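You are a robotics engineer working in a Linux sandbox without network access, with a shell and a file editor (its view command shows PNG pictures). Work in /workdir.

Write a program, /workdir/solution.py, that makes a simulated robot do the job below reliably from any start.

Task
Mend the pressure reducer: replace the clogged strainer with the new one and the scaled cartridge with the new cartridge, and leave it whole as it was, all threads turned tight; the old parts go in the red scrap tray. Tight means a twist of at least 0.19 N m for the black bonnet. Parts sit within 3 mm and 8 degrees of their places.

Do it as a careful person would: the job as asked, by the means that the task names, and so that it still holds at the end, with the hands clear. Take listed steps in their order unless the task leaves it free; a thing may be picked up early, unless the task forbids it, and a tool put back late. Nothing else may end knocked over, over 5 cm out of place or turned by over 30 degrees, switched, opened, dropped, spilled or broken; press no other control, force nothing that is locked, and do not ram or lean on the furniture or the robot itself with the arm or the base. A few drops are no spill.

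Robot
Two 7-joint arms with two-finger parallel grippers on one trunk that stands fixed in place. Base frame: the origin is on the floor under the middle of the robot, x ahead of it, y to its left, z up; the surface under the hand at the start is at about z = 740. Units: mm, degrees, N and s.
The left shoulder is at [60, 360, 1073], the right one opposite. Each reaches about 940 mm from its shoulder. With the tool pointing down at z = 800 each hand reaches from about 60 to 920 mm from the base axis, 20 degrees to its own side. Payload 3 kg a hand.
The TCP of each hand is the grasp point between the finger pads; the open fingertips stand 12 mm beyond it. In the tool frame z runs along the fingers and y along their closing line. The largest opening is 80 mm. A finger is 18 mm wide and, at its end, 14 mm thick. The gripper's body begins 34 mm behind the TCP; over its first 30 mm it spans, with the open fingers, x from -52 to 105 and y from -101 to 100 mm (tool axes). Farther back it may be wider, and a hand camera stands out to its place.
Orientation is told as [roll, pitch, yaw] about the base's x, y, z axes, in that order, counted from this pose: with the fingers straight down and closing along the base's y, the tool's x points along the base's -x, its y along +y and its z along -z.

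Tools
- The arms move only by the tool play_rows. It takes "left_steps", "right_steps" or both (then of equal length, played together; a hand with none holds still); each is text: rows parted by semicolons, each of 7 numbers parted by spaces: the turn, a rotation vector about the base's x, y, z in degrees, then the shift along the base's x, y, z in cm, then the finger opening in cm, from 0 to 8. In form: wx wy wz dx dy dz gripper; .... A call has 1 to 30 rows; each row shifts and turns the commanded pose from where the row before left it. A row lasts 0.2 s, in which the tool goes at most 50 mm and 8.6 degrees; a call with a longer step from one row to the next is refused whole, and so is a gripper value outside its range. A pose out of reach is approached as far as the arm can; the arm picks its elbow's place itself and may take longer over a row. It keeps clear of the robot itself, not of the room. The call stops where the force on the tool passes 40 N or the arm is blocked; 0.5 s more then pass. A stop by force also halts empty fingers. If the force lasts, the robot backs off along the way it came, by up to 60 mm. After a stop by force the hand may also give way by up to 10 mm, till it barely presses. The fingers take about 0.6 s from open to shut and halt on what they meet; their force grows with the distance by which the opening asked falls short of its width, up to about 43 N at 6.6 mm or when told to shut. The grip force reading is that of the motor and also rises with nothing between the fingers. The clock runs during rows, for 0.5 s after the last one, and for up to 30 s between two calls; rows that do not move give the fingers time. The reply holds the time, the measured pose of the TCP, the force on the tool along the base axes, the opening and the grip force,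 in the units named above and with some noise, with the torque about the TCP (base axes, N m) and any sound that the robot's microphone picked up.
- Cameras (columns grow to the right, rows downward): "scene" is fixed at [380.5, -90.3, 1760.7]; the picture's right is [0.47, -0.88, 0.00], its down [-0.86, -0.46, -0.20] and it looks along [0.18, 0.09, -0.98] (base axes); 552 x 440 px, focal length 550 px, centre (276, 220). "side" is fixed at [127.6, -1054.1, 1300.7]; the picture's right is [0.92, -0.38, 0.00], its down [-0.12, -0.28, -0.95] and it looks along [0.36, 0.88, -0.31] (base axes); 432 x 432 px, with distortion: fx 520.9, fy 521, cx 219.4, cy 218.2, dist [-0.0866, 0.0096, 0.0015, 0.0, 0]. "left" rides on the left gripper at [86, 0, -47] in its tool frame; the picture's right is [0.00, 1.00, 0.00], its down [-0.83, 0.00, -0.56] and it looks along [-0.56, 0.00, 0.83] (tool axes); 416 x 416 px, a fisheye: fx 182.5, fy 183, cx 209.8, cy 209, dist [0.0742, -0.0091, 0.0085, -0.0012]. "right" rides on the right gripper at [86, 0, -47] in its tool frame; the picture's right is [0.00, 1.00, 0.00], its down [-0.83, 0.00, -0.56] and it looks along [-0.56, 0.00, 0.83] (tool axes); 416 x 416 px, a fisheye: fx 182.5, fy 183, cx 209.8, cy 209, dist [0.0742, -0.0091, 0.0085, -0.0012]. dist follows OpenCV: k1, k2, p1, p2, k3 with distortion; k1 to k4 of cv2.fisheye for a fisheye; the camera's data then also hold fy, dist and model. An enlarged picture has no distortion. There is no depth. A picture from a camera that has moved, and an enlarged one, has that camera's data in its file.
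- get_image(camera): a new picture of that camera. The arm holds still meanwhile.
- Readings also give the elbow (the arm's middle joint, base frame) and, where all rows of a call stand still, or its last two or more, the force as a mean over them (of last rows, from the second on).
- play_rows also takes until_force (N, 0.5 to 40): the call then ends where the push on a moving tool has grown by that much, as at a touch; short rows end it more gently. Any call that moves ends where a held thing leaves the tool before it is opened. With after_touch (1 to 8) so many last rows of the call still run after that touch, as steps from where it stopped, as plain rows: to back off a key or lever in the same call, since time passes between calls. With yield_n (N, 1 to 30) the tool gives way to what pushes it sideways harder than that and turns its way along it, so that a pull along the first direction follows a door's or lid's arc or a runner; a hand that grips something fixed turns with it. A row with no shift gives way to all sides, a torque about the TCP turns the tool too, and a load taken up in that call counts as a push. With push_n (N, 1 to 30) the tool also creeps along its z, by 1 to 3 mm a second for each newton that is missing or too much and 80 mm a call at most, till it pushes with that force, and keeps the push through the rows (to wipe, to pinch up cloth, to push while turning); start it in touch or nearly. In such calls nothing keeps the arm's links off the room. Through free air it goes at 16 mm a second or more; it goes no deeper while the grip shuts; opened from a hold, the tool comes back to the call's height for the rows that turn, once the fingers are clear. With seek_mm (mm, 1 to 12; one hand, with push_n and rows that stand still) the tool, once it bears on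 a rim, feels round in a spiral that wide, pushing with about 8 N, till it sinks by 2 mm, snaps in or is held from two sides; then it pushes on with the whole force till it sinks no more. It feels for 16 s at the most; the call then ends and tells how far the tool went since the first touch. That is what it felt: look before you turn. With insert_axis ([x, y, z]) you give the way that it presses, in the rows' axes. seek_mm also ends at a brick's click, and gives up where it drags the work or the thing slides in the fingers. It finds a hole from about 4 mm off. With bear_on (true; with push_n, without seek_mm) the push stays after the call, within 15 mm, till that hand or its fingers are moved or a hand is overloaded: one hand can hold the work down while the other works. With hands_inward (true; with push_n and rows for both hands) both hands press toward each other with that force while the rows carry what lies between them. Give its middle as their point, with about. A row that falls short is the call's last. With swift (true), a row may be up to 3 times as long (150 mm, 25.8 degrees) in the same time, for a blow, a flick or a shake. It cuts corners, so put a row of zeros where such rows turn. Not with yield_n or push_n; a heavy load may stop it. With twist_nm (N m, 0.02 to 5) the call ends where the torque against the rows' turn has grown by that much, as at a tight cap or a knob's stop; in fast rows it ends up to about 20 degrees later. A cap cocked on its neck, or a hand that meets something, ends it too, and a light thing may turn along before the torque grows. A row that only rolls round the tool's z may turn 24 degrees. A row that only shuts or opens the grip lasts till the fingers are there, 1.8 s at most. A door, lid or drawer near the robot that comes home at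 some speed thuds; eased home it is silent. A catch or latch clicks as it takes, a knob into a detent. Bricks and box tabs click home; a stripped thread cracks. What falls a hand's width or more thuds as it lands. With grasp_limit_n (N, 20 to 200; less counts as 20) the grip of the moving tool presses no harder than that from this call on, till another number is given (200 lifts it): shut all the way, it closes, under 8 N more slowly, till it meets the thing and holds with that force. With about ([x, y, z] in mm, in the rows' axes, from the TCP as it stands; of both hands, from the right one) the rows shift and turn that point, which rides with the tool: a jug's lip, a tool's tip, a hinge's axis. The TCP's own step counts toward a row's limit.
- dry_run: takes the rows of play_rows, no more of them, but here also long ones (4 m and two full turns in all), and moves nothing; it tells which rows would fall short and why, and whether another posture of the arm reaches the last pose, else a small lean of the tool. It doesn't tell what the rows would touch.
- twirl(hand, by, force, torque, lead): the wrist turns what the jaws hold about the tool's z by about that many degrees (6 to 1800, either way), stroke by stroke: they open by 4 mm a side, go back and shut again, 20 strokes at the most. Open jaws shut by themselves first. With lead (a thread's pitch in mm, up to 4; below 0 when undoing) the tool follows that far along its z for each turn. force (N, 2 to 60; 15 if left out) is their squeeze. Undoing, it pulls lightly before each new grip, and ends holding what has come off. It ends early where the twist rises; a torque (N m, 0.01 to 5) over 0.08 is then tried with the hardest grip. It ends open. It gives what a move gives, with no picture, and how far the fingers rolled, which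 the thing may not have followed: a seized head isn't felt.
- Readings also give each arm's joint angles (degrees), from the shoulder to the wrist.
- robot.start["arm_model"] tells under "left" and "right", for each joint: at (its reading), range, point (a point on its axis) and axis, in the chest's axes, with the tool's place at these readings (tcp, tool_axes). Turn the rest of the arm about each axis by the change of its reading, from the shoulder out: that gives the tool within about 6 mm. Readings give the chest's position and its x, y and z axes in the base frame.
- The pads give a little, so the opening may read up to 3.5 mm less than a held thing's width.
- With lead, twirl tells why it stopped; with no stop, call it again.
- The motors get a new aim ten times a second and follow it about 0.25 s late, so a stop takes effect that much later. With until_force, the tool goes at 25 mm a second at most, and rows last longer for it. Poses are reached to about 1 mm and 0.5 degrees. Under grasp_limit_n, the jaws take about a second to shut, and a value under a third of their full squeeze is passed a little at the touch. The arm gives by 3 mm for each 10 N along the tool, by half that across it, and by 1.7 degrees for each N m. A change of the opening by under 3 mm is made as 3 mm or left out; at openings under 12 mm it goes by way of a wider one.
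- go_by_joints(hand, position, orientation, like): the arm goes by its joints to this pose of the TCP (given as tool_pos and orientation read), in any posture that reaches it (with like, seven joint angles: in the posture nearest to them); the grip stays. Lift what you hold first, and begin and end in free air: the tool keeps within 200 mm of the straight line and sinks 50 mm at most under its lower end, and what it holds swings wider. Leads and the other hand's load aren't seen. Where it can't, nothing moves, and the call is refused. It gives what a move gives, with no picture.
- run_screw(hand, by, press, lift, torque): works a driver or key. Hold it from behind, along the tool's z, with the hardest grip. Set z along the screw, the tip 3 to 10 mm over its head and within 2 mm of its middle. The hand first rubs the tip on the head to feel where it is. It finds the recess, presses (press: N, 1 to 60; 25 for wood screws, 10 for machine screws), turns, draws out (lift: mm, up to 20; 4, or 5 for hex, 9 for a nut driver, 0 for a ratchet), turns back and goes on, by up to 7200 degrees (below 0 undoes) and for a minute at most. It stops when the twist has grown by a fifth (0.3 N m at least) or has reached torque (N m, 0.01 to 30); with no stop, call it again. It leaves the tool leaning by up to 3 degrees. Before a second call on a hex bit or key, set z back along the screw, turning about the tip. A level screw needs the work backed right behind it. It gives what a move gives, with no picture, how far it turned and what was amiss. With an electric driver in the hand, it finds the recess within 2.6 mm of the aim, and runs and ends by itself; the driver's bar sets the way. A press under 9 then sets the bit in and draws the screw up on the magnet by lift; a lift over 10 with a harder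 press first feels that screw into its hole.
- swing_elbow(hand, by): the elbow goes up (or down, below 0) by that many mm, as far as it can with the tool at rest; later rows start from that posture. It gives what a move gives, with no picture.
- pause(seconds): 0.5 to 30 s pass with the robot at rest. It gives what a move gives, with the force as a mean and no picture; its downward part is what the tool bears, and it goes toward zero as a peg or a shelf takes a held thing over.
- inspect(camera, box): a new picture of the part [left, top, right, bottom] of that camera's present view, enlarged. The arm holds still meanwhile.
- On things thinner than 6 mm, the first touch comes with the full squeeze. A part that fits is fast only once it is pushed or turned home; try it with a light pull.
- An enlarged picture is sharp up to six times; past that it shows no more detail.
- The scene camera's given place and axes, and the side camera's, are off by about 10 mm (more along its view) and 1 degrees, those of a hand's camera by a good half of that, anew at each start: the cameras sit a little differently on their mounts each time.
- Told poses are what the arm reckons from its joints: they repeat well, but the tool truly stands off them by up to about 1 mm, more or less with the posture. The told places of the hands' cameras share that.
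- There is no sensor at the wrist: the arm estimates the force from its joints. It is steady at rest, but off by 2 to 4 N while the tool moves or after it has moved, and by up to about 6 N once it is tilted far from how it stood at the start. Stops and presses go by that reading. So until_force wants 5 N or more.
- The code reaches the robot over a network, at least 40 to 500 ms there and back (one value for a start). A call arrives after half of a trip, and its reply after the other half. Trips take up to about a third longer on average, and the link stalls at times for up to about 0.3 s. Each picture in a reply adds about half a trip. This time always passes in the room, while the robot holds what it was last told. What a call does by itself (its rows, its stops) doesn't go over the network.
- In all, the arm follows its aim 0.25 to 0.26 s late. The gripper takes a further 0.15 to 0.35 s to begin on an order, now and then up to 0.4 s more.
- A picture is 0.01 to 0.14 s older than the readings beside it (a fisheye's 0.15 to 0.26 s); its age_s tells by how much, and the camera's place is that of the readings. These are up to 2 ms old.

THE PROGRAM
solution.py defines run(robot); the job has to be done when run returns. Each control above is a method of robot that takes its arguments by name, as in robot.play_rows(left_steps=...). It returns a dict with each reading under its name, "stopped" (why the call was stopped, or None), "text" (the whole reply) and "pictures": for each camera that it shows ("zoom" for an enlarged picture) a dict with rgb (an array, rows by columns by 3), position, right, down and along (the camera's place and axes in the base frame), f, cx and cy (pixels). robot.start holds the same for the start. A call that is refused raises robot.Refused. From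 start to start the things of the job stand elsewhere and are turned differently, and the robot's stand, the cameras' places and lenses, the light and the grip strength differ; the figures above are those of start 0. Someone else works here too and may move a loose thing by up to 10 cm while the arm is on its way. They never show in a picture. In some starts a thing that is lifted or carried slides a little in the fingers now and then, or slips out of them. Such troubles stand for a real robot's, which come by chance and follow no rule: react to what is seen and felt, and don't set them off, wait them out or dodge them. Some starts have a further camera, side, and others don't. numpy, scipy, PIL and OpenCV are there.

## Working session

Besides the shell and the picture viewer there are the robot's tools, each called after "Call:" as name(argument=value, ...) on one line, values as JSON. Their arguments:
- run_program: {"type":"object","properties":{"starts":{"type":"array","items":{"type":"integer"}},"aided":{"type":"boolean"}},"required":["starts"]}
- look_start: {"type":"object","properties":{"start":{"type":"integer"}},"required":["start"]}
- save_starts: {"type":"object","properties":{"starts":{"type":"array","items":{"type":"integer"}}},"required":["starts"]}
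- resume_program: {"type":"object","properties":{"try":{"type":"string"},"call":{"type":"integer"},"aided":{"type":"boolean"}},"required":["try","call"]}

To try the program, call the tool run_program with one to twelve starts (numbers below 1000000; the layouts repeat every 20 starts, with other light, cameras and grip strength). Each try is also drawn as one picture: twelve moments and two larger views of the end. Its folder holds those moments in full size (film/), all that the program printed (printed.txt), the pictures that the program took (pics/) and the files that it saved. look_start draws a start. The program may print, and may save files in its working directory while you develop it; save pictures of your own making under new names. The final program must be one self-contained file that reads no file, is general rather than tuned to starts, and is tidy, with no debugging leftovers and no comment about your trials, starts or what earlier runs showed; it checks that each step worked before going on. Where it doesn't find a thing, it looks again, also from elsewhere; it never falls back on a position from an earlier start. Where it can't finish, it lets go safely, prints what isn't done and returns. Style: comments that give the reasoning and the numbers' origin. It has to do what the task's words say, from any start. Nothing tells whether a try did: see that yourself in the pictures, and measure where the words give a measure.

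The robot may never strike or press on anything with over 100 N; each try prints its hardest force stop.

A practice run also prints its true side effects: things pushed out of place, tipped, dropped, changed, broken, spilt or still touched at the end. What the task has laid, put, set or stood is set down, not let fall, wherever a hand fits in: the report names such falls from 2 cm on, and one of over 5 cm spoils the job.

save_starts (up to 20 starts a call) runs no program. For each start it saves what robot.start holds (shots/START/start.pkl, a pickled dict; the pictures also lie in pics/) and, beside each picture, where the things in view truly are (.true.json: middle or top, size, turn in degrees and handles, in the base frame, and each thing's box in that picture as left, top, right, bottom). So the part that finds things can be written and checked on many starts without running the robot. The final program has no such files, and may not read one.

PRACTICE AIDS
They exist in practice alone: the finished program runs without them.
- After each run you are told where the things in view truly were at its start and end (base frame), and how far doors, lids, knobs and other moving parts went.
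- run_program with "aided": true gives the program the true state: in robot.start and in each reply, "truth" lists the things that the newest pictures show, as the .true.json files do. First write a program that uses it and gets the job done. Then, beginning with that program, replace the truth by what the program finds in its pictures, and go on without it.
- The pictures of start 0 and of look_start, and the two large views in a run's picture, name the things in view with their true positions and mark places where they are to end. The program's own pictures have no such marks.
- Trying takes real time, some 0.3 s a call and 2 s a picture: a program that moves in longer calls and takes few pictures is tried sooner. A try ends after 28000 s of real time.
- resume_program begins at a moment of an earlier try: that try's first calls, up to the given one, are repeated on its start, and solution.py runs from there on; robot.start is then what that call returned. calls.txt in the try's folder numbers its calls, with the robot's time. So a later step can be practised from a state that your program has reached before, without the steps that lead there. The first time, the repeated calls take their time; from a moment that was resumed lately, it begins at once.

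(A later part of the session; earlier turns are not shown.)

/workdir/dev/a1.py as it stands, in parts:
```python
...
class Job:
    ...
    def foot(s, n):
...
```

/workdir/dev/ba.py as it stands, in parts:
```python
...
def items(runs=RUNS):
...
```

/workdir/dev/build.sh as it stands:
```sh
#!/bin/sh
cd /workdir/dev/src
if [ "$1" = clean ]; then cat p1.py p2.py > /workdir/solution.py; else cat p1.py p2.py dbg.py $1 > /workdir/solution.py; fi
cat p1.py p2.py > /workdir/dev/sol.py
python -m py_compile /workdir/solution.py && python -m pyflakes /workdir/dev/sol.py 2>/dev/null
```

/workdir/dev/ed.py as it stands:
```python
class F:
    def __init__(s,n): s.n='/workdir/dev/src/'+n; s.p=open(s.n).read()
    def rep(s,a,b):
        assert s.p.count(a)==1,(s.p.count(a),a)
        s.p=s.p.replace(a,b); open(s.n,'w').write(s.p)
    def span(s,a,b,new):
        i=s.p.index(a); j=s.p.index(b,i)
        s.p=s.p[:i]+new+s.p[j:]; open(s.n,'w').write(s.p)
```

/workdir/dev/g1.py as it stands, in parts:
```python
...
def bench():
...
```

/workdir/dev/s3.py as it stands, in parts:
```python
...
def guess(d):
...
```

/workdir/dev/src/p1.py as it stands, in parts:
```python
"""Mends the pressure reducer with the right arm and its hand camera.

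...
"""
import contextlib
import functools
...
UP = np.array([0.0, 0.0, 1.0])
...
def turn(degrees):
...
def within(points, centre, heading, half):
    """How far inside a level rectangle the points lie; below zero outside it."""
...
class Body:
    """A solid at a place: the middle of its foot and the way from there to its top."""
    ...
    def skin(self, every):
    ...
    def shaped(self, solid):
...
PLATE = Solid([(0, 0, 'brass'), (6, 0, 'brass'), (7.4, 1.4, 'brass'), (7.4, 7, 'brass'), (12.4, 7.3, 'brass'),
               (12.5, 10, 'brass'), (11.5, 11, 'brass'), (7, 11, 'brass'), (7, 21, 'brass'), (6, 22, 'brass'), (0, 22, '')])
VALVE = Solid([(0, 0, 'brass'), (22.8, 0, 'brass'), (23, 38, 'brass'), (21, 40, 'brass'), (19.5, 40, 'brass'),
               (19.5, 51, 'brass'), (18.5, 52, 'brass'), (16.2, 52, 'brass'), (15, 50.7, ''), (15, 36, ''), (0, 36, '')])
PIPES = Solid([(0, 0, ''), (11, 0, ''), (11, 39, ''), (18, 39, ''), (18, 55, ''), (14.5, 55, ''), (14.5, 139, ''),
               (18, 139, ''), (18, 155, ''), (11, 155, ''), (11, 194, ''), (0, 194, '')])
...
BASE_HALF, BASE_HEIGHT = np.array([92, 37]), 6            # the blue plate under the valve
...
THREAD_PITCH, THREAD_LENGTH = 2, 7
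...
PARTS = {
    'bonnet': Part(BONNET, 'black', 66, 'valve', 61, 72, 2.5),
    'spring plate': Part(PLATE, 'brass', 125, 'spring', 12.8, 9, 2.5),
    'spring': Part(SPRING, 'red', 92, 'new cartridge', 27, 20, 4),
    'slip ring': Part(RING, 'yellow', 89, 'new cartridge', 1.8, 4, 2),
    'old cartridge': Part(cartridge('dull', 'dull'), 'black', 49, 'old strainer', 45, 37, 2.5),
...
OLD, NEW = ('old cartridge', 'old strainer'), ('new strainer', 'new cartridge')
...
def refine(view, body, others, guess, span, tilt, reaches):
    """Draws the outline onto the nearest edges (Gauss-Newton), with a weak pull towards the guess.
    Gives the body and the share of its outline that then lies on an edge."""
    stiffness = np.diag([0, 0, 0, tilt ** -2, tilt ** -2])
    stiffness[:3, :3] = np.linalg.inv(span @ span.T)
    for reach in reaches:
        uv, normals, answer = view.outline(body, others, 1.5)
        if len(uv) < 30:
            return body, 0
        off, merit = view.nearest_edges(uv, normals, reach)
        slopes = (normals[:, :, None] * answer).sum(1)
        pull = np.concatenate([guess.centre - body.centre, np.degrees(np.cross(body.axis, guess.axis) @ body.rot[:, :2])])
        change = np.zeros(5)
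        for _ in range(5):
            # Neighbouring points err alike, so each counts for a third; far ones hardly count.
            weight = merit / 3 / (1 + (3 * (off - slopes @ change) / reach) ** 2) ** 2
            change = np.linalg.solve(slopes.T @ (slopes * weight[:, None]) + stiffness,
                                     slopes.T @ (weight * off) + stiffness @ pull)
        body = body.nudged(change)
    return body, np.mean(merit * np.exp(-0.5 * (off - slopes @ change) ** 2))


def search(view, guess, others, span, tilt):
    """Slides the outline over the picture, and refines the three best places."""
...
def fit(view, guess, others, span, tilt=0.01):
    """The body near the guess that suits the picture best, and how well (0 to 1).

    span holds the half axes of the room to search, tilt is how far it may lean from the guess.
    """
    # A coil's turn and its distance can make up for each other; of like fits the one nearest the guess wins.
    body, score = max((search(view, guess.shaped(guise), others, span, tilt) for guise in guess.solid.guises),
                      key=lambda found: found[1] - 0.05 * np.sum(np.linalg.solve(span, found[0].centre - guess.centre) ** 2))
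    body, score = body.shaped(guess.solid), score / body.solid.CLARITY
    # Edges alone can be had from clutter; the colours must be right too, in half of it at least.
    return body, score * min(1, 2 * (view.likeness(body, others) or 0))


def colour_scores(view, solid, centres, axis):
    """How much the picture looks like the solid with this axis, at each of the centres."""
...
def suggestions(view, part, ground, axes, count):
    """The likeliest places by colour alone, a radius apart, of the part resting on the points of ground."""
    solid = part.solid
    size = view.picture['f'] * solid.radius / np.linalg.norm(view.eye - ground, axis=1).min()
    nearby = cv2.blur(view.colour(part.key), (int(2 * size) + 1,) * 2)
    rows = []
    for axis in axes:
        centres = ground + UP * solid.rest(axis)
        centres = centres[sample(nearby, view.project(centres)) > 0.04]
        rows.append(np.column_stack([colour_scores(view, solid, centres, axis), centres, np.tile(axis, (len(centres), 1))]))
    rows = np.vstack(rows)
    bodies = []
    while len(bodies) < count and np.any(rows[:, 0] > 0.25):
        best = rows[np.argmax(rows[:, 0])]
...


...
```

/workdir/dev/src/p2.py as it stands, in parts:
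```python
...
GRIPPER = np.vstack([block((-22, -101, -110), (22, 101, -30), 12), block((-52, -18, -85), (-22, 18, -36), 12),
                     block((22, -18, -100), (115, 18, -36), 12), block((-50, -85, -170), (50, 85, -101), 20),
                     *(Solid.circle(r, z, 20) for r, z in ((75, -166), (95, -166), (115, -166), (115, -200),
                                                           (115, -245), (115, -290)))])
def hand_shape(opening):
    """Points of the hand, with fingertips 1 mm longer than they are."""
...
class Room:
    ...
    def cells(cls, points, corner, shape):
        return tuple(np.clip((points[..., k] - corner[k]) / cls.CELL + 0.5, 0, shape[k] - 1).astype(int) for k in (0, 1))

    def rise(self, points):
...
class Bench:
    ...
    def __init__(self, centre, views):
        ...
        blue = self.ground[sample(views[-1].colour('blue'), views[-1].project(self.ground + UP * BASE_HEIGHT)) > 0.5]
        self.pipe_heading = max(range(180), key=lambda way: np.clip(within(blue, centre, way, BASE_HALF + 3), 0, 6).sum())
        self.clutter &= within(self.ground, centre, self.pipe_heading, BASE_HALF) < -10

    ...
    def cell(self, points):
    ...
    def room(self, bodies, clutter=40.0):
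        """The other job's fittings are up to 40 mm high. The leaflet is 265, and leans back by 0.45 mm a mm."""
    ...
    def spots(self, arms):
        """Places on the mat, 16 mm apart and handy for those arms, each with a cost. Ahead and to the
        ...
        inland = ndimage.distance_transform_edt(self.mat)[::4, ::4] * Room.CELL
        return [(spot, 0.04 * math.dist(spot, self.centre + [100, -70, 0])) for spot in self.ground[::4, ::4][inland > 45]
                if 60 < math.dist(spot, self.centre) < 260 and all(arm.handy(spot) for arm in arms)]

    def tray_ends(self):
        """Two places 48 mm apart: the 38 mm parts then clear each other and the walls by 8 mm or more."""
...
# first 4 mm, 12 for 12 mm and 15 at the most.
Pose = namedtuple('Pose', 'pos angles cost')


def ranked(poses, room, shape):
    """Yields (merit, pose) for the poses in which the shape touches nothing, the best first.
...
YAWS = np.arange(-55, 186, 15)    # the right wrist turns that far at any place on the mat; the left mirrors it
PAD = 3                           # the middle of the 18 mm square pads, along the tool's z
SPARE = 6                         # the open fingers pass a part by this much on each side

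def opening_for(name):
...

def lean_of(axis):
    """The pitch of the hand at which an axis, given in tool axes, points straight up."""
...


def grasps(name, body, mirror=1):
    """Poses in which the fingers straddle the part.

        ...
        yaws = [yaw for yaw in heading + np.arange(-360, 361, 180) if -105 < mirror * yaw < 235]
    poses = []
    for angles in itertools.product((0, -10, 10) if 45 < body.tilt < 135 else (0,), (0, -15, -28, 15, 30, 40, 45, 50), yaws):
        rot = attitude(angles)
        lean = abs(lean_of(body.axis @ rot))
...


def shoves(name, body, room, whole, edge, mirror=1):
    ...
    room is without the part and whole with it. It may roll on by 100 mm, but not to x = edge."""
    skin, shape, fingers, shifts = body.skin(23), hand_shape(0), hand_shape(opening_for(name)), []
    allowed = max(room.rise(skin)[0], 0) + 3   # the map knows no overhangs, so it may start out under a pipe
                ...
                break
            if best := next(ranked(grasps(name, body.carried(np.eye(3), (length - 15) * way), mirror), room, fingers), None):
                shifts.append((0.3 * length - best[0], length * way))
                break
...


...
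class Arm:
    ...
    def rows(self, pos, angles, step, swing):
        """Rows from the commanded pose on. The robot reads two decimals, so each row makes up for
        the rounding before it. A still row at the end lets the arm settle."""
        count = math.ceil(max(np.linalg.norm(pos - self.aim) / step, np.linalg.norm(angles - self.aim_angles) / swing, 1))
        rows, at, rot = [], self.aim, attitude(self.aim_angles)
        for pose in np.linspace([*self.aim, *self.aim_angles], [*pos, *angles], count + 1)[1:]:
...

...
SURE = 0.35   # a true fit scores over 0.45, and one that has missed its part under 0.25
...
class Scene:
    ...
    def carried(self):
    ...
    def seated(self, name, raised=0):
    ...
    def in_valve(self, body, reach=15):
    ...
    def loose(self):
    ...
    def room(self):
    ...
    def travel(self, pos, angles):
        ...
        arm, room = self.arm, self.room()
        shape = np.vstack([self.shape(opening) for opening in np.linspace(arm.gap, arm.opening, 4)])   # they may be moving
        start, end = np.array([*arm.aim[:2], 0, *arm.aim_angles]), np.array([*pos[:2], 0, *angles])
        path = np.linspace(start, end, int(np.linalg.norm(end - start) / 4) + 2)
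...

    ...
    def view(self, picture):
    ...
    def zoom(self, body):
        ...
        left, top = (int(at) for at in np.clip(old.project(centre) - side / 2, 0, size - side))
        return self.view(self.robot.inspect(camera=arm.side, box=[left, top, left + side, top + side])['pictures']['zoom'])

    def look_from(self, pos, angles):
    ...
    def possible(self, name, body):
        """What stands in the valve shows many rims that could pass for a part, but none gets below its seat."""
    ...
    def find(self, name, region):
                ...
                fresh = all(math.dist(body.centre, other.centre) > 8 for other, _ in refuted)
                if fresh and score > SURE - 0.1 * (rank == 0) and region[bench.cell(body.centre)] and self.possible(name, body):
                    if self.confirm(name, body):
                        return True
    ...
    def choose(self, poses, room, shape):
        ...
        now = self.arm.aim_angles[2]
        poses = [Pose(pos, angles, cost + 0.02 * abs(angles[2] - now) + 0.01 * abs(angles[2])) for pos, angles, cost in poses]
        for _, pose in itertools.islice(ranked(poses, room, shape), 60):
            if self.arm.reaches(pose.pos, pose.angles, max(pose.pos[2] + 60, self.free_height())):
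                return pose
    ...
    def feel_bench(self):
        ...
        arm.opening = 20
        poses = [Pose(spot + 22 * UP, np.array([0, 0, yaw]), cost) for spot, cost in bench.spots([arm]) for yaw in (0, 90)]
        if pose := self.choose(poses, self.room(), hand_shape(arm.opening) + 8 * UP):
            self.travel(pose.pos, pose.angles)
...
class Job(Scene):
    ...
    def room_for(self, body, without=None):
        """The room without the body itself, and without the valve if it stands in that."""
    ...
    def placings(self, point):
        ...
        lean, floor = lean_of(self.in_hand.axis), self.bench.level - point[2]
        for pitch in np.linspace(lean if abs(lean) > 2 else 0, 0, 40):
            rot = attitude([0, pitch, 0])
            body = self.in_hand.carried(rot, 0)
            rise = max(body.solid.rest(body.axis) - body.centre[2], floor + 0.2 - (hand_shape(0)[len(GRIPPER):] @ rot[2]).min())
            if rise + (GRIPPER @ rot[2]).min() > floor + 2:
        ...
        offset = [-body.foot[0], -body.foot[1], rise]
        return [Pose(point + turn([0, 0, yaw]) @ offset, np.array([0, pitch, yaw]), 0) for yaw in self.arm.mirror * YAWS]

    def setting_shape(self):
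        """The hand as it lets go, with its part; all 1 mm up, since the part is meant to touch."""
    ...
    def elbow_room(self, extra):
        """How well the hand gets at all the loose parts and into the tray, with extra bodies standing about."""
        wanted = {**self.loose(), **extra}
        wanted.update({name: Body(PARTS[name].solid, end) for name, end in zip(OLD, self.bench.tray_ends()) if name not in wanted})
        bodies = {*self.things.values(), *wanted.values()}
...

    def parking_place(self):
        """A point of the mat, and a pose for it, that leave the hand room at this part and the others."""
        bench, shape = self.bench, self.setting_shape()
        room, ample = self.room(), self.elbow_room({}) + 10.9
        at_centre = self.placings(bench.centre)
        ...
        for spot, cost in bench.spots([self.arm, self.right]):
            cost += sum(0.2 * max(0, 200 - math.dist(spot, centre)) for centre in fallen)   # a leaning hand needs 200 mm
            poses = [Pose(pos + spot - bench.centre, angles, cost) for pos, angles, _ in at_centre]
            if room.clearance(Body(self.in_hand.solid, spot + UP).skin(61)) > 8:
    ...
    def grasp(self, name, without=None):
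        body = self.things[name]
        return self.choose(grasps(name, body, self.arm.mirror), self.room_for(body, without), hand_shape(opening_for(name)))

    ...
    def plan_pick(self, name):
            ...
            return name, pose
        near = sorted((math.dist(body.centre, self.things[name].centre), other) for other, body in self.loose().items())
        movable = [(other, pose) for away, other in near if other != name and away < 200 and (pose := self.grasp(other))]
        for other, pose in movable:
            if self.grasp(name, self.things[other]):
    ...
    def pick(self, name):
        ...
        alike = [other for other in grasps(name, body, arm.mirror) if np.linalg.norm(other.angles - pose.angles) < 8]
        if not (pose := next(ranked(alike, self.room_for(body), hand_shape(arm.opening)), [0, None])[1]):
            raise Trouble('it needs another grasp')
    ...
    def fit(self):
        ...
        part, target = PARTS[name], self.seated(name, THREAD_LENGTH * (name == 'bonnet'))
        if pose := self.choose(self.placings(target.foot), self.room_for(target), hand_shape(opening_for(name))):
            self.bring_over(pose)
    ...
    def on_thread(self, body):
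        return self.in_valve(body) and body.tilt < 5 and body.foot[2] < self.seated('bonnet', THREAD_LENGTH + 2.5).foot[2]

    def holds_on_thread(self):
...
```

```bash
cd /workdir/dev; python - <<'E'
from ed import F
f=F('p1.py')
f.span('"""Mends the pressure reducer','import contextlib','''"""Mends the pressure reducer by the hand cameras and by touch.

The leaflet gives the order: bonnet, spring plate, spring and slip ring come off and are stood on the
mat, the old cartridge and strainer go in the scrap tray, and the valve is built up again with the new
ones. The right arm does the work; the left one only fetches what has got out of its reach.

One routine finds all the parts, on the bench and in the fingers: colour gives a rough place, and the
edges of the known shape give the exact one. A step only counts as done once its part has been seen
as the step should leave it. A part that slips out or is moved is looked for, stood up and taken again.

Units are mm, degrees and N. Places are in the base frame; a "height" counts from the bench top.
"""
''')
f.rep("""(12.5, 10, 'brass'), (11.5, 11, 'brass'), (7, 11, 'brass'), (7, 21, 'brass'), (6, 22, 'brass'), (0, 22, '')])""",
"""(12.5, 10, 'brass'), (11.5, 11, 'brass'), (7, 11, 'brass'), (7, 21, 'brass'), (6, 22, 'brass'),
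               (0, 22, '')])""")
f.rep("""(15, 50.7, ''), (15, 36, ''), (0, 36, '')])""","""(15, 50.7, ''), (15, 36, ''),
               (0, 36, '')])""")
f.rep("""        pull = np.concatenate([guess.centre - body.centre, np.degrees(np.cross(body.axis, guess.axis) @ body.rot[:, :2])])
""","""        tipped = np.degrees(np.cross(body.axis, guess.axis) @ body.rot[:, :2])
        pull = np.concatenate([guess.centre - body.centre, tipped])
""")
f.span("    # A coil's turn and its distance can make up","    body, score = body.shaped(guess.solid), score","""    def merit(found):
        # A coil's turn and its distance can make up for each other; of like fits the one nearest the guess wins.
        return found[1] - 0.05 * np.sum(np.linalg.solve(span, found[0].centre - guess.centre) ** 2)

    body, score = max((search(view, guess.shaped(guise), others, span, tilt) for guise in guess.solid.guises), key=merit)
""")
f.rep("""    body, score = max((search(view, guess.shaped(guise), others, span, tilt) for guise in guess.solid.guises), key=merit)
""","""    fits = [search(view, guess.shaped(guise), others, span, tilt) for guise in guess.solid.guises]
    body, score = max(fits, key=merit)
""")
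f.rep("""        rows.append(np.column_stack([colour_scores(view, solid, centres, axis), centres, np.tile(axis, (len(centres), 1))]))
""","""        scores = colour_scores(view, solid, centres, axis)
        rows.append(np.column_stack([scores, centres, np.tile(axis, (len(centres), 1))]))
""")
f=F('p2.py')
f.rep("""        return tuple(np.clip((points[..., k] - corner[k]) / cls.CELL + 0.5, 0, shape[k] - 1).astype(int) for k in (0, 1))
""","""        places = (points - corner) / cls.CELL + 0.5
        return tuple(np.clip(places[..., k], 0, shape[k] - 1).astype(int) for k in (0, 1))
""")
f.rep("""        self.pipe_heading = max(range(180), key=lambda way: np.clip(within(blue, centre, way, BASE_HALF + 3), 0, 6).sum())
""","""        # The pipes run the way in which the outline of their base plate takes in the most blue.
        self.pipe_heading = np.argmax([within(blue, centre, way, BASE_HALF + 3).clip(0, 6).sum() for way in range(180)])
""")
f.rep("""        return [(spot, 0.04 * math.dist(spot, self.centre + [100, -70, 0])) for spot in self.ground[::4, ::4][inland > 45]
""","""        best = self.centre + [100, -70, 0]
        return [(spot, 0.04 * math.dist(spot, best)) for spot in self.ground[::4, ::4][inland > 45]
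""")
f.rep("""    poses = []
    for angles in itertools.product((0, -10, 10) if 45 < body.tilt < 135 else (0,), (0, -15, -28, 15, 30, 40, 45, 50), yaws):
""","""    poses, rolls = [], (0, -10, 10) if 45 < body.tilt < 135 else (0,)
    for angles in itertools.product(rolls, (0, -15, -28, 15, 30, 40, 45, 50), yaws):
""")
f.rep("""            if best := next(ranked(grasps(name, body.carried(np.eye(3), (length - 15) * way), mirror), room, fingers), None):
""","""            moved = body.carried(np.eye(3), (length - 15) * way)   # it may lag or veer by that much
            if best := next(ranked(grasps(name, moved, mirror), room, fingers), None):
""")
f.rep("""        count = math.ceil(max(np.linalg.norm(pos - self.aim) / step, np.linalg.norm(angles - self.aim_angles) / swing, 1))
""","""        count = math.ceil(max(math.dist(pos, self.aim) / step, math.dist(angles, self.aim_angles) / swing, 1))
""")
f.rep("""        shape = np.vstack([self.shape(opening) for opening in np.linspace(arm.gap, arm.opening, 4)])   # they may be moving
""","""        # The fingers may open or close on the way.
        shape = np.vstack([self.shape(opening) for opening in np.linspace(arm.gap, arm.opening, 4)])
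""")
f.rep("""        return self.view(self.robot.inspect(camera=arm.side, box=[left, top, left + side, top + side])['pictures']['zoom'])
""","""        reply = self.robot.inspect(camera=arm.side, box=[left, top, left + side, top + side])
        return self.view(reply['pictures']['zoom'])
""")
f.rep("""                if fresh and score > SURE - 0.1 * (rank == 0) and region[bench.cell(body.centre)] and self.possible(name, body):
""","""                placed = region[bench.cell(body.centre)] and self.possible(name, body)
                if fresh and placed and score > SURE - 0.1 * (rank == 0):
""")
f.rep("""        poses = [Pose(pos, angles, cost + 0.02 * abs(angles[2] - now) + 0.01 * abs(angles[2])) for pos, angles, cost in poses]
""","""        poses = [Pose(pos, angles, cost + 0.02 * abs(angles[2] - now) + 0.01 * abs(angles[2]))
                 for pos, angles, cost in poses]
""")
f.rep("""        poses = [Pose(spot + 22 * UP, np.array([0, 0, yaw]), cost) for spot, cost in bench.spots([arm]) for yaw in (0, 90)]
""","""        poses = [Pose(spot + 22 * UP, np.array([0, 0, yaw]), cost)   # the fingertips start 10 mm over the mat
                 for spot, cost in bench.spots([arm]) for yaw in (0, 90)]
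""")
f.rep("""        for pitch in np.linspace(lean if abs(lean) > 2 else 0, 0, 40):
""","""        fingers = hand_shape(0)[len(GRIPPER):]
        for pitch in np.linspace(lean if abs(lean) > 2 else 0, 0, 40):
""")
f.rep("(hand_shape(0)[len(GRIPPER):] @ rot[2]).min())","(fingers @ rot[2]).min())")
f.rep("""        return [Pose(point + turn([0, 0, yaw]) @ offset, np.array([0, pitch, yaw]), 0) for yaw in self.arm.mirror * YAWS]
""","""        return [Pose(point + turn([0, 0, yaw]) @ offset, np.array([0, pitch, yaw]), 0)
                for yaw in self.arm.mirror * YAWS]
""")
f.span("        wanted = {**self.loose(), **extra}\n","    def parking_place(self):","""        scrapped = {name: Body(PARTS[name].solid, end) for name, end in zip(OLD, self.bench.tray_ends())}
        wanted = {**scrapped, **self.loose(), **extra}
        bodies, total = {*self.things.values(), *wanted.values()}, 0
        for name, body in wanted.items():
            best = next(ranked(grasps(name, body), self.bench.room(bodies - {body}), fingers_for(name)), None)
            total += min(best[0], AMPLE) if best else -100
        return total

""")
f.rep("self.elbow_room({}) + 10.9","self.elbow_room({}) + AMPLE - 0.1")
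f.rep("""Pose = namedtuple('Pose', 'pos angles cost')
""","""Pose = namedtuple('Pose', 'pos angles cost')
AMPLE = 11   # the merit of a plain grasp with 12 mm of clearance
""")
f.rep("""def lean_of(axis):""","""def fingers_for(name):
    \"\"\"The hand, opened for that part.\"\"\"
    return hand_shape(opening_for(name))


def lean_of(axis):""")
f.rep("skin, shape, fingers, shifts = body.skin(23), hand_shape(0), hand_shape(opening_for(name)), []","skin, shape, fingers, shifts = body.skin(23), hand_shape(0), fingers_for(name), []")
f.rep("self.room_for(body, without), hand_shape(opening_for(name)))","self.room_for(body, without), fingers_for(name))")
f.rep("self.room_for(target), hand_shape(opening_for(name)))","self.room_for(target), fingers_for(name))")
f.rep("self.room_for(body), hand_shape(arm.opening)), [0, None])[1])","self.room_for(body), fingers_for(name)), [0, None])[1])")
f.rep("""            cost += sum(0.2 * max(0, 200 - math.dist(spot, centre)) for centre in fallen)   # a leaning hand needs 200 mm
""","""            cost += sum(0.2 * max(0, SWEEP - math.dist(spot, centre)) for centre in fallen)
""")
f.rep("""SPARE = 6 """,""" SWEEP = 200                       # a leaning hand takes up this much room beside its part
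SPARE = 6 """.lstrip())
f.rep("""        near = sorted((math.dist(body.centre, self.things[name].centre), other) for other, body in self.loose().items())
        movable = [(other, pose) for away, other in near if other != name and away < 200 and (pose := self.grasp(other))]
""","""        centre = self.things[name].centre
        near = sorted((math.dist(body.centre, centre), other) for other, body in self.loose().items() if other != name)
        movable = [(other, pose) for away, other in near if away < SWEEP and (pose := self.grasp(other))]
""")
f.rep("""        return self.in_valve(body) and body.tilt < 5 and body.foot[2] < self.seated('bonnet', THREAD_LENGTH + 2.5).foot[2]
""","""        highest = self.seated('bonnet', THREAD_LENGTH + PARTS['bonnet'].doubt)
        return self.in_valve(body) and body.tilt < 5 and body.foot[2] < highest.foot[2]
""")
E
./build.sh clean; awk 'length>120{print FILENAME":"FNR": "length": "$0}' src/p1.py src/p2.py; sed -n '/^# -* job/,$p' src/p2.py
```

```text
# -------------------------------------------------------------------------------------------- job

# The steps in the leaflet's order.
TAKE_OFF = [('take off', name) for name in ('bonnet', 'spring plate', 'spring', 'slip ring')]
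SCRAP = [('scrap', name) for name in OLD]
REBUILD = [('fit', name) for name in (*NEW, 'slip ring', 'spring', 'spring plate', 'bonnet')] + [('tighten', 'bonnet')]


class Job(Scene):
    def __init__(self, robot):
        super().__init__(robot)
        self.emptied, self.tight = False, False
        self.fit_grip = False   # whether the right hand took the held part upright, by its hold

    # Planning

    def room_for(self, body, without=None):
        """The room without the body itself, and without the valve if it stands in that."""
        stacked = body.upright and self.in_valve(body)
        return self.bench.room([other for other in self.things.values() if other is not body and other is not without
                                and not (stacked and self.in_valve(other))])

    def placings(self, point):
        """Poses that stand the held part on that point, as nearly upright as the bench lets the gripper
        lean. A lean under 2 degrees is mere noise."""
        lean, floor = lean_of(self.in_hand.axis), self.bench.level - point[2]
        fingers = hand_shape(0)[len(GRIPPER):]
        for pitch in np.linspace(lean if abs(lean) > 2 else 0, 0, 40):
            rot = attitude([0, pitch, 0])
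            body = self.in_hand.carried(rot, 0)
            rise = max(body.solid.rest(body.axis) - body.centre[2], floor + 0.2 - (fingers @ rot[2]).min())
            if rise + (GRIPPER @ rot[2]).min() > floor + 2:
                break
        offset = [-body.foot[0], -body.foot[1], rise]
        return [Pose(point + turn([0, 0, yaw]) @ offset, np.array([0, pitch, yaw]), 0)
                for yaw in self.arm.mirror * YAWS]

    def setting_shape(self):
        """The hand as it lets go, with its part; all 1 mm up, since the part is meant to touch."""
        return self.shape(opening_for(self.held)) - UP

    def elbow_room(self, extra):
        """How well the hand gets at all the loose parts and into the tray, with extra bodies standing about."""
        scrapped = {name: Body(PARTS[name].solid, end) for name, end in zip(OLD, self.bench.tray_ends())}
        wanted = {**scrapped, **self.loose(), **extra}
        bodies, total = {*self.things.values(), *wanted.values()}, 0
        for name, body in wanted.items():
            best = next(ranked(grasps(name, body), self.bench.room(bodies - {body}), fingers_for(name)), None)
            total += min(best[0], AMPLE) if best else -100
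        return total

    def parking_place(self):
        """A point of the mat, and a pose for it, that leave the hand room at this part and the others."""
        bench, shape = self.bench, self.setting_shape()
        room, ample = self.room(), self.elbow_room({}) + AMPLE - 0.1
        at_centre = self.placings(bench.centre)
        places = []
        fallen = [body.centre for body in self.loose().values() if not body.upright and not self.in_tray(body)]
        for spot, cost in bench.spots([self.arm, self.right]):
            cost += sum(0.2 * max(0, SWEEP - math.dist(spot, centre)) for centre in fallen)
            poses = [Pose(pos + spot - bench.centre, angles, cost) for pos, angles, _ in at_centre]
            if room.clearance(Body(self.in_hand.solid, spot + UP).skin(61)) > 8:
                places += [(merit, spot, pose) for merit, pose in itertools.islice(ranked(poses, room, shape), 1)]
        places.sort(key=lambda place: -place[0])
        rated = []
        for _, spot, pose in places[:100]:
            left = self.elbow_room({self.held: self.in_hand.carried(attitude(pose.angles), pose.pos)})
            rated.append((left, spot))
            if left >= ample:
                if chosen := self.choose(self.placings(spot), room, shape):
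                    return spot, chosen
        for _, spot in sorted(rated, key=lambda place: -place[0])[:10]:
            if chosen := self.choose(self.placings(spot), room, shape):
                return spot, chosen
        raise Trouble(f'there is no room for the {self.held} on the mat')

    # Handling

    def hover(self, body, pos):
        """Over a grasp, with the fingertips 13 mm above the part and the camera far enough to see it whole."""
        return pos + UP * max(45, body.skin(61)[:, 2].max() + 25 - pos[2])

    def grasp(self, name, without=None):
        body = self.things[name]
        return self.choose(grasps(name, body, self.arm.mirror), self.room_for(body, without), fingers_for(name))

    def shove(self, name):
        arm, body = self.arm, self.things[name]
        arm.opening = 0
        ways = shoves(name, body, self.room_for(body), self.room(), self.bench.edge, arm.mirror)
        for pose, shift, press in itertools.islice(ways, 60):
            if arm.reaches(pose.pos, pose.angles, self.free_height()):
                self.travel(self.hover(body, pose.pos) if press else pose.pos, pose.angles)
                self.lose(name)
                if press and arm.go(pose.pos - 2 * UP, step=1.5, until_force=5):
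                    arm.go(arm.pos - 2 * UP, step=1)   # some 6 N
                arm.go(arm.aim + shift, step=3, until_force=20)
                arm.go(arm.pos - 3 * unit(shift) + 3 * UP)
                return True
        return False

    def plan_pick(self, name):
        """What to take, and how. If the hand has no room at the part, a loose one in the way goes first,
        or the part is pushed into the open, or else its neighbours are cleared away one by one."""
        if pose := self.grasp(name):
            return name, pose
        centre = self.things[name].centre
        near = sorted((math.dist(body.centre, centre), other) for other, body in self.loose().items() if other != name)
        movable = [(other, pose) for away, other in near if away < SWEEP and (pose := self.grasp(other))]
        for other, pose in movable:
            if self.grasp(name, self.things[other]):
                return other, pose
        if self.shove(name):
            raise Trouble(f'the {name} had to be pushed into the open')
        if not movable:
            raise GiveUp(f'there is no room for the hand at the {name}')
        return movable[0]

    def pick(self, name):
        self.take_arm_for(self.things[name].centre)
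        name, pose = self.plan_pick(name)
        arm, body = self.arm, self.things[name]
        arm.opening = opening_for(name)
        self.travel(self.hover(body, pose.pos), pose.angles)
        self.glance()
        if not self.measure(name, tilt=3 if body.upright else 6):
            self.lose(name)
            raise Trouble('it is not where it was')
        body = self.things[name]
        alike = [other for other in grasps(name, body, arm.mirror) if np.linalg.norm(other.angles - pose.angles) < 8]
        if not (pose := next(ranked(alike, self.room_for(body), fingers_for(name)), [0, None])[1]):
            raise Trouble('it needs another grasp')
        arm.go([*pose.pos[:2], arm.aim[2]], pose.angles)
        if arm.go(pose.pos, step=4, until_force=8):
            if arm.pos[2] > pose.pos[2] + 2.5:
                self.lose(name)
                raise Trouble('the fingers met something')
            arm.go(arm.pos + 1.2 * UP, pose.angles)
        x, y, z = ((body.skin(1) - pose.pos) @ attitude(pose.angles)).T
        self.width = 2 * abs(y[(abs(x) < 9) & (abs(z - PAD) < 9)]).max(initial=0)
        arm.grip(0)
        self.held, self.fit_grip = name, self.things.pop(name).upright and arm is self.right
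        self.in_hand = body.carried(arm.rot.T, -arm.pos @ arm.rot)
        if name in REVERSIBLE and self.in_hand.axis[2] > 0:
            self.in_hand = self.in_hand.reversed()
        if not self.gripping():
            raise Trouble('the fingers missed it')

    def bring_over(self, pose):
        """Carries the held part over that pose, to 12 mm above all that is under it there."""
        skin = self.in_hand.carried(attitude(pose.angles), pose.pos).skin(23)
        self.travel(pose.pos + UP * (max(0, self.room().rise(skin)[1]) + 12), pose.angles)

    def lower(self, point):
        """Lowers the held part onto that point until it touches. Gives how far short it ended."""
        arm = self.arm
        self.measure_held()
        pos, angles, _ = min(self.placings(point), key=lambda pose: abs(pose.angles[2] - arm.aim_angles[2]))
        pos = pos + arm.aim - arm.pos
        arm.go([*pos[:2], arm.aim[2] - 5], angles, step=4)
        # At 7.5 mm a second the stop comes within 2 mm, or 6 N, of the touch.
        arm.go(pos - 1.5 * UP, step=1.5, until_force=6)
        return self.height_over(point)

    def height_over(self, point):
        body = self.measure_held()
        return body.centre[2] - body.solid.rest(body.axis) - point[2]

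    def release(self):
        """Takes the load off, lets go, rises, and looks how the part stands."""
        arm, name, body = self.arm, self.held, self.carried()
        arm.go([*arm.aim[:2], max(arm.aim[2], arm.pos[2]) + 0.4])
        arm.grip(opening_for(name))
        self.held, self.things[name] = None, Body(body.solid, body.foot) if body.tilt < 25 else body
        arm.rise(self.hover(body, arm.aim)[2])
        if not self.measure(name, (7, 7, 7), 6):
            self.lose(name)

    def park(self):
        spot, pose = self.parking_place()
        self.bring_over(pose)
        self.glance()
        if self.lower(spot) > 6:
            self.bench.clutter |= np.linalg.norm(self.bench.ground - spot, axis=-1) < 15
            raise Trouble('it met something on the way down')
        self.release()

    def scrap(self):
        bench = self.bench
        # If the other part lies in the way, this one is laid on top of it.
        for over, end in itertools.product((0, 20, 40), bench.tray_ends()):
            if pose := self.choose(self.placings(end + UP * over), self.room(), self.setting_shape()):
                break
        else:
            raise GiveUp(f'there is no room for the {self.held} in the tray')
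        self.bring_over(pose._replace(pos=pose.pos + UP * TRAY_HEIGHT))
        before = bench.tray_ends()
        self.find_tray()
        if max(min(math.dist(end, old) for old in before) for end in bench.tray_ends()) > 5:
            raise Trouble('the tray has been moved')
        self.glance()
        self.bring_over(pose)
        if self.lower(end) > over + 15:
            raise Trouble('it met something on the way down')
        self.release()

    def fit(self):
        """Sets the held part in its seat; the bonnet on its thread."""
        name, arm = self.held, self.arm
        part, target = PARTS[name], self.seated(name, THREAD_LENGTH * (name == 'bonnet'))
        if pose := self.choose(self.placings(target.foot), self.room_for(target), fingers_for(name)):
            self.bring_over(pose)
            # What guides it is seen from the same posture as the part, so the arm's own error drops out.
            self.measure(part.onto, (3, 3, 3), 1)
            guide = self.things[part.onto]
            seat = np.array([*(guide.foot + guide.axis * guide.solid.height)[:2], target.foot[2]])
            short = self.lower(seat)
            if short > part.doubt:
                arm.play([[0] * 6] * 5, push_n=5, seek_mm=2.5, insert_axis=[0, 0, -1])
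                short = self.height_over(seat)
            if short <= part.doubt:
                self.release()
                return
        print(f'{name}: it does not go home as it is held')
        self.park()

    def on_thread(self, body):
        highest = self.seated('bonnet', THREAD_LENGTH + PARTS['bonnet'].doubt)
        return self.in_valve(body) and body.tilt < 5 and body.foot[2] < highest.foot[2]

    def holds_on_thread(self):
        return self.held == 'bonnet' and self.on_thread(self.carried())

    def regrip(self, yaw, opening, **options):
        arm = self.arm
        arm.grip(self.width + 12)
        arm.go(angles=[0, 0, arm.aim_angles[2]])
        arm.go(angles=[0, 0, yaw], swing=22)
        arm.grip(opening, **options)

    def stroke(self, yaw, **options):
        """Turns the bonnet, following its thread."""
        arm = self.arm
        return arm.go(arm.aim + UP * THREAD_PITCH * (yaw - arm.aim_angles[2]) / 360, [0, 0, yaw], **options)

    def unscrew(self):
        """Turns the bonnet out as far as its height asks for; a light pull then tells that it is free."""
        arm = self.arm
        loose = self.seated('bonnet', THREAD_LENGTH).foot[2]
        for _ in range(3):
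            goal = arm.aim[2] + max(loose - self.measure_held().foot[2], 0) + 0.4
            while arm.aim[2] < goal:
                self.regrip(YAWS[0], 0)
                self.stroke(YAWS[-1], swing=15)
            pos, angles = arm.aim, arm.aim_angles
            if not arm.go(pos + 10 * UP, step=2, until_force=10):
                return
            arm.go(pos, angles)
        raise GiveUp('the bonnet does not come off')

    def take_off(self):
        if self.holds_on_thread():
            self.unscrew()
        self.park()

    def tighten(self):
        """Turns the bonnet home. Under a squeeze of 28 N the pads slip at 0.6 N m and so spare the thread."""
        arm = self.arm
        for _ in range(14):
            self.regrip(140, 0, grasp_limit_n=28)
            if self.stroke(-40, swing=12, twist_nm=0.3):
                # The twist is reckoned from the joints, so it is compared with that of the open hand.
                self.regrip(96, self.width + 12)
                arm.go(angles=[0, 0, 90], swing=3)
                idle = arm.torque[2]
                arm.grip(0)
                twists = []
                for yaw in range(84, 47, -6):
                    arm.go(angles=[0, 0, yaw], swing=3)
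                    twists.append(arm.torque[2] - idle)
                if np.median(twists) > 0.25 and self.measure_held().foot[2] < self.seated('bonnet', 1.5).foot[2]:
                    self.tight = True
                    self.release()
                    return
        raise GiveUp('the bonnet does not turn tight')

    # The whole

    def is_done(self, verb, name):
        """Whether the part was last seen as that step leaves it."""
        body = self.things.get(name)
        if body is None:
            return False
        if verb == 'take off':
            return body.upright and not self.in_valve(body)
        if verb == 'scrap':
            return self.in_tray(body)
        if name == 'bonnet':
            return self.on_thread(body) and (self.tight or verb == 'fit')
        off = body.foot - self.seated(name).foot
        return abs(off[2]) < PARTS[name].doubt and np.linalg.norm(off[:2]) < 4 and body.tilt < 7

    def undone(self):
        steps = SCRAP + REBUILD if self.emptied else TAKE_OFF + SCRAP
        return [step for step in steps if not self.is_done(*step)] + ([] if self.emptied else REBUILD)

    def recover(self):
        """After a trouble: opens fingers that hold nothing or can't lift it, and rises."""
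        arm = self.arm
        arm.read(self.robot.pause(seconds=2))
        if self.held and (not self.gripping() or self.holds_on_thread()):
            self.lost[self.held], self.fallen, self.held = self.carried(), self.held, None
        if not self.held:
            arm.grip(min(80, max(arm.opening, arm.gap + 20)))
        arm.rise(arm.aim[2] + 30, step=8)

    def work_through(self, steps):
        """Works on the first step that isn't done, or has come undone, till all are; with 20 goes to spare."""
        doing = {'take off': self.take_off, 'scrap': self.scrap, 'fit': self.fit, 'tighten': self.tighten}
        troubled = False
        for _ in range(len(steps) + 21):
            try:
                if troubled:
                    troubled = False
                    self.recover()
                self.arm.unwind()
                self.find_lost()
                verb, name = next((step for step in steps if not self.is_done(*step)), (None, None))
                if verb is None:
                    return
                if not self.held:
                    self.pick(name)
                # A part that lay, or was only in the way, is first stood on the mat.
                doing[verb]() if self.held == name and self.fit_grip else self.park()
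                self.doubted.clear()
            except Trouble as trouble:
                print(f'Trouble: {trouble}')
                troubled = True
        raise GiveUp('it keeps going wrong')

    def mend(self):
        try:
            self.survey()
        except Trouble as trouble:
            print(f'Trouble: {trouble}')
            self.survey()
        self.work_through(TAKE_OFF + SCRAP)
        self.emptied = True
        self.work_through(REBUILD)
        for name in OLD:
            self.recheck(name)
        self.work_through(SCRAP)

    def withdraw(self):
        """Sets down what the hand still holds, on the mat or else right where it is, and lifts the hand clear."""
        arm, hitches = self.arm, (Trouble, GiveUp, self.robot.Refused)
        with contextlib.suppress(*hitches):
            if self.held and self.gripping() and not self.holds_on_thread():
                self.park()
        with contextlib.suppress(*hitches):
            if self.held and self.gripping():
                arm.go([*arm.aim[:2], self.bench.level + 12], step=2, until_force=6)
        with contextlib.suppress(*hitches):
            if self.held:
                arm.grip(80)
            arm.rise(NOMINAL_BENCH + 300)


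def run(robot):
    job = Job(robot)
    try:
        job.mend()
        print('Done.')
    except Exception as reason:   # whatever it was, the hand must not be left holding a part
        print(f'Stopped: {reason}. Not done:', ', '.join(f'{verb} the {name}' for verb, name in job.undone()))
    job.withdraw()
```

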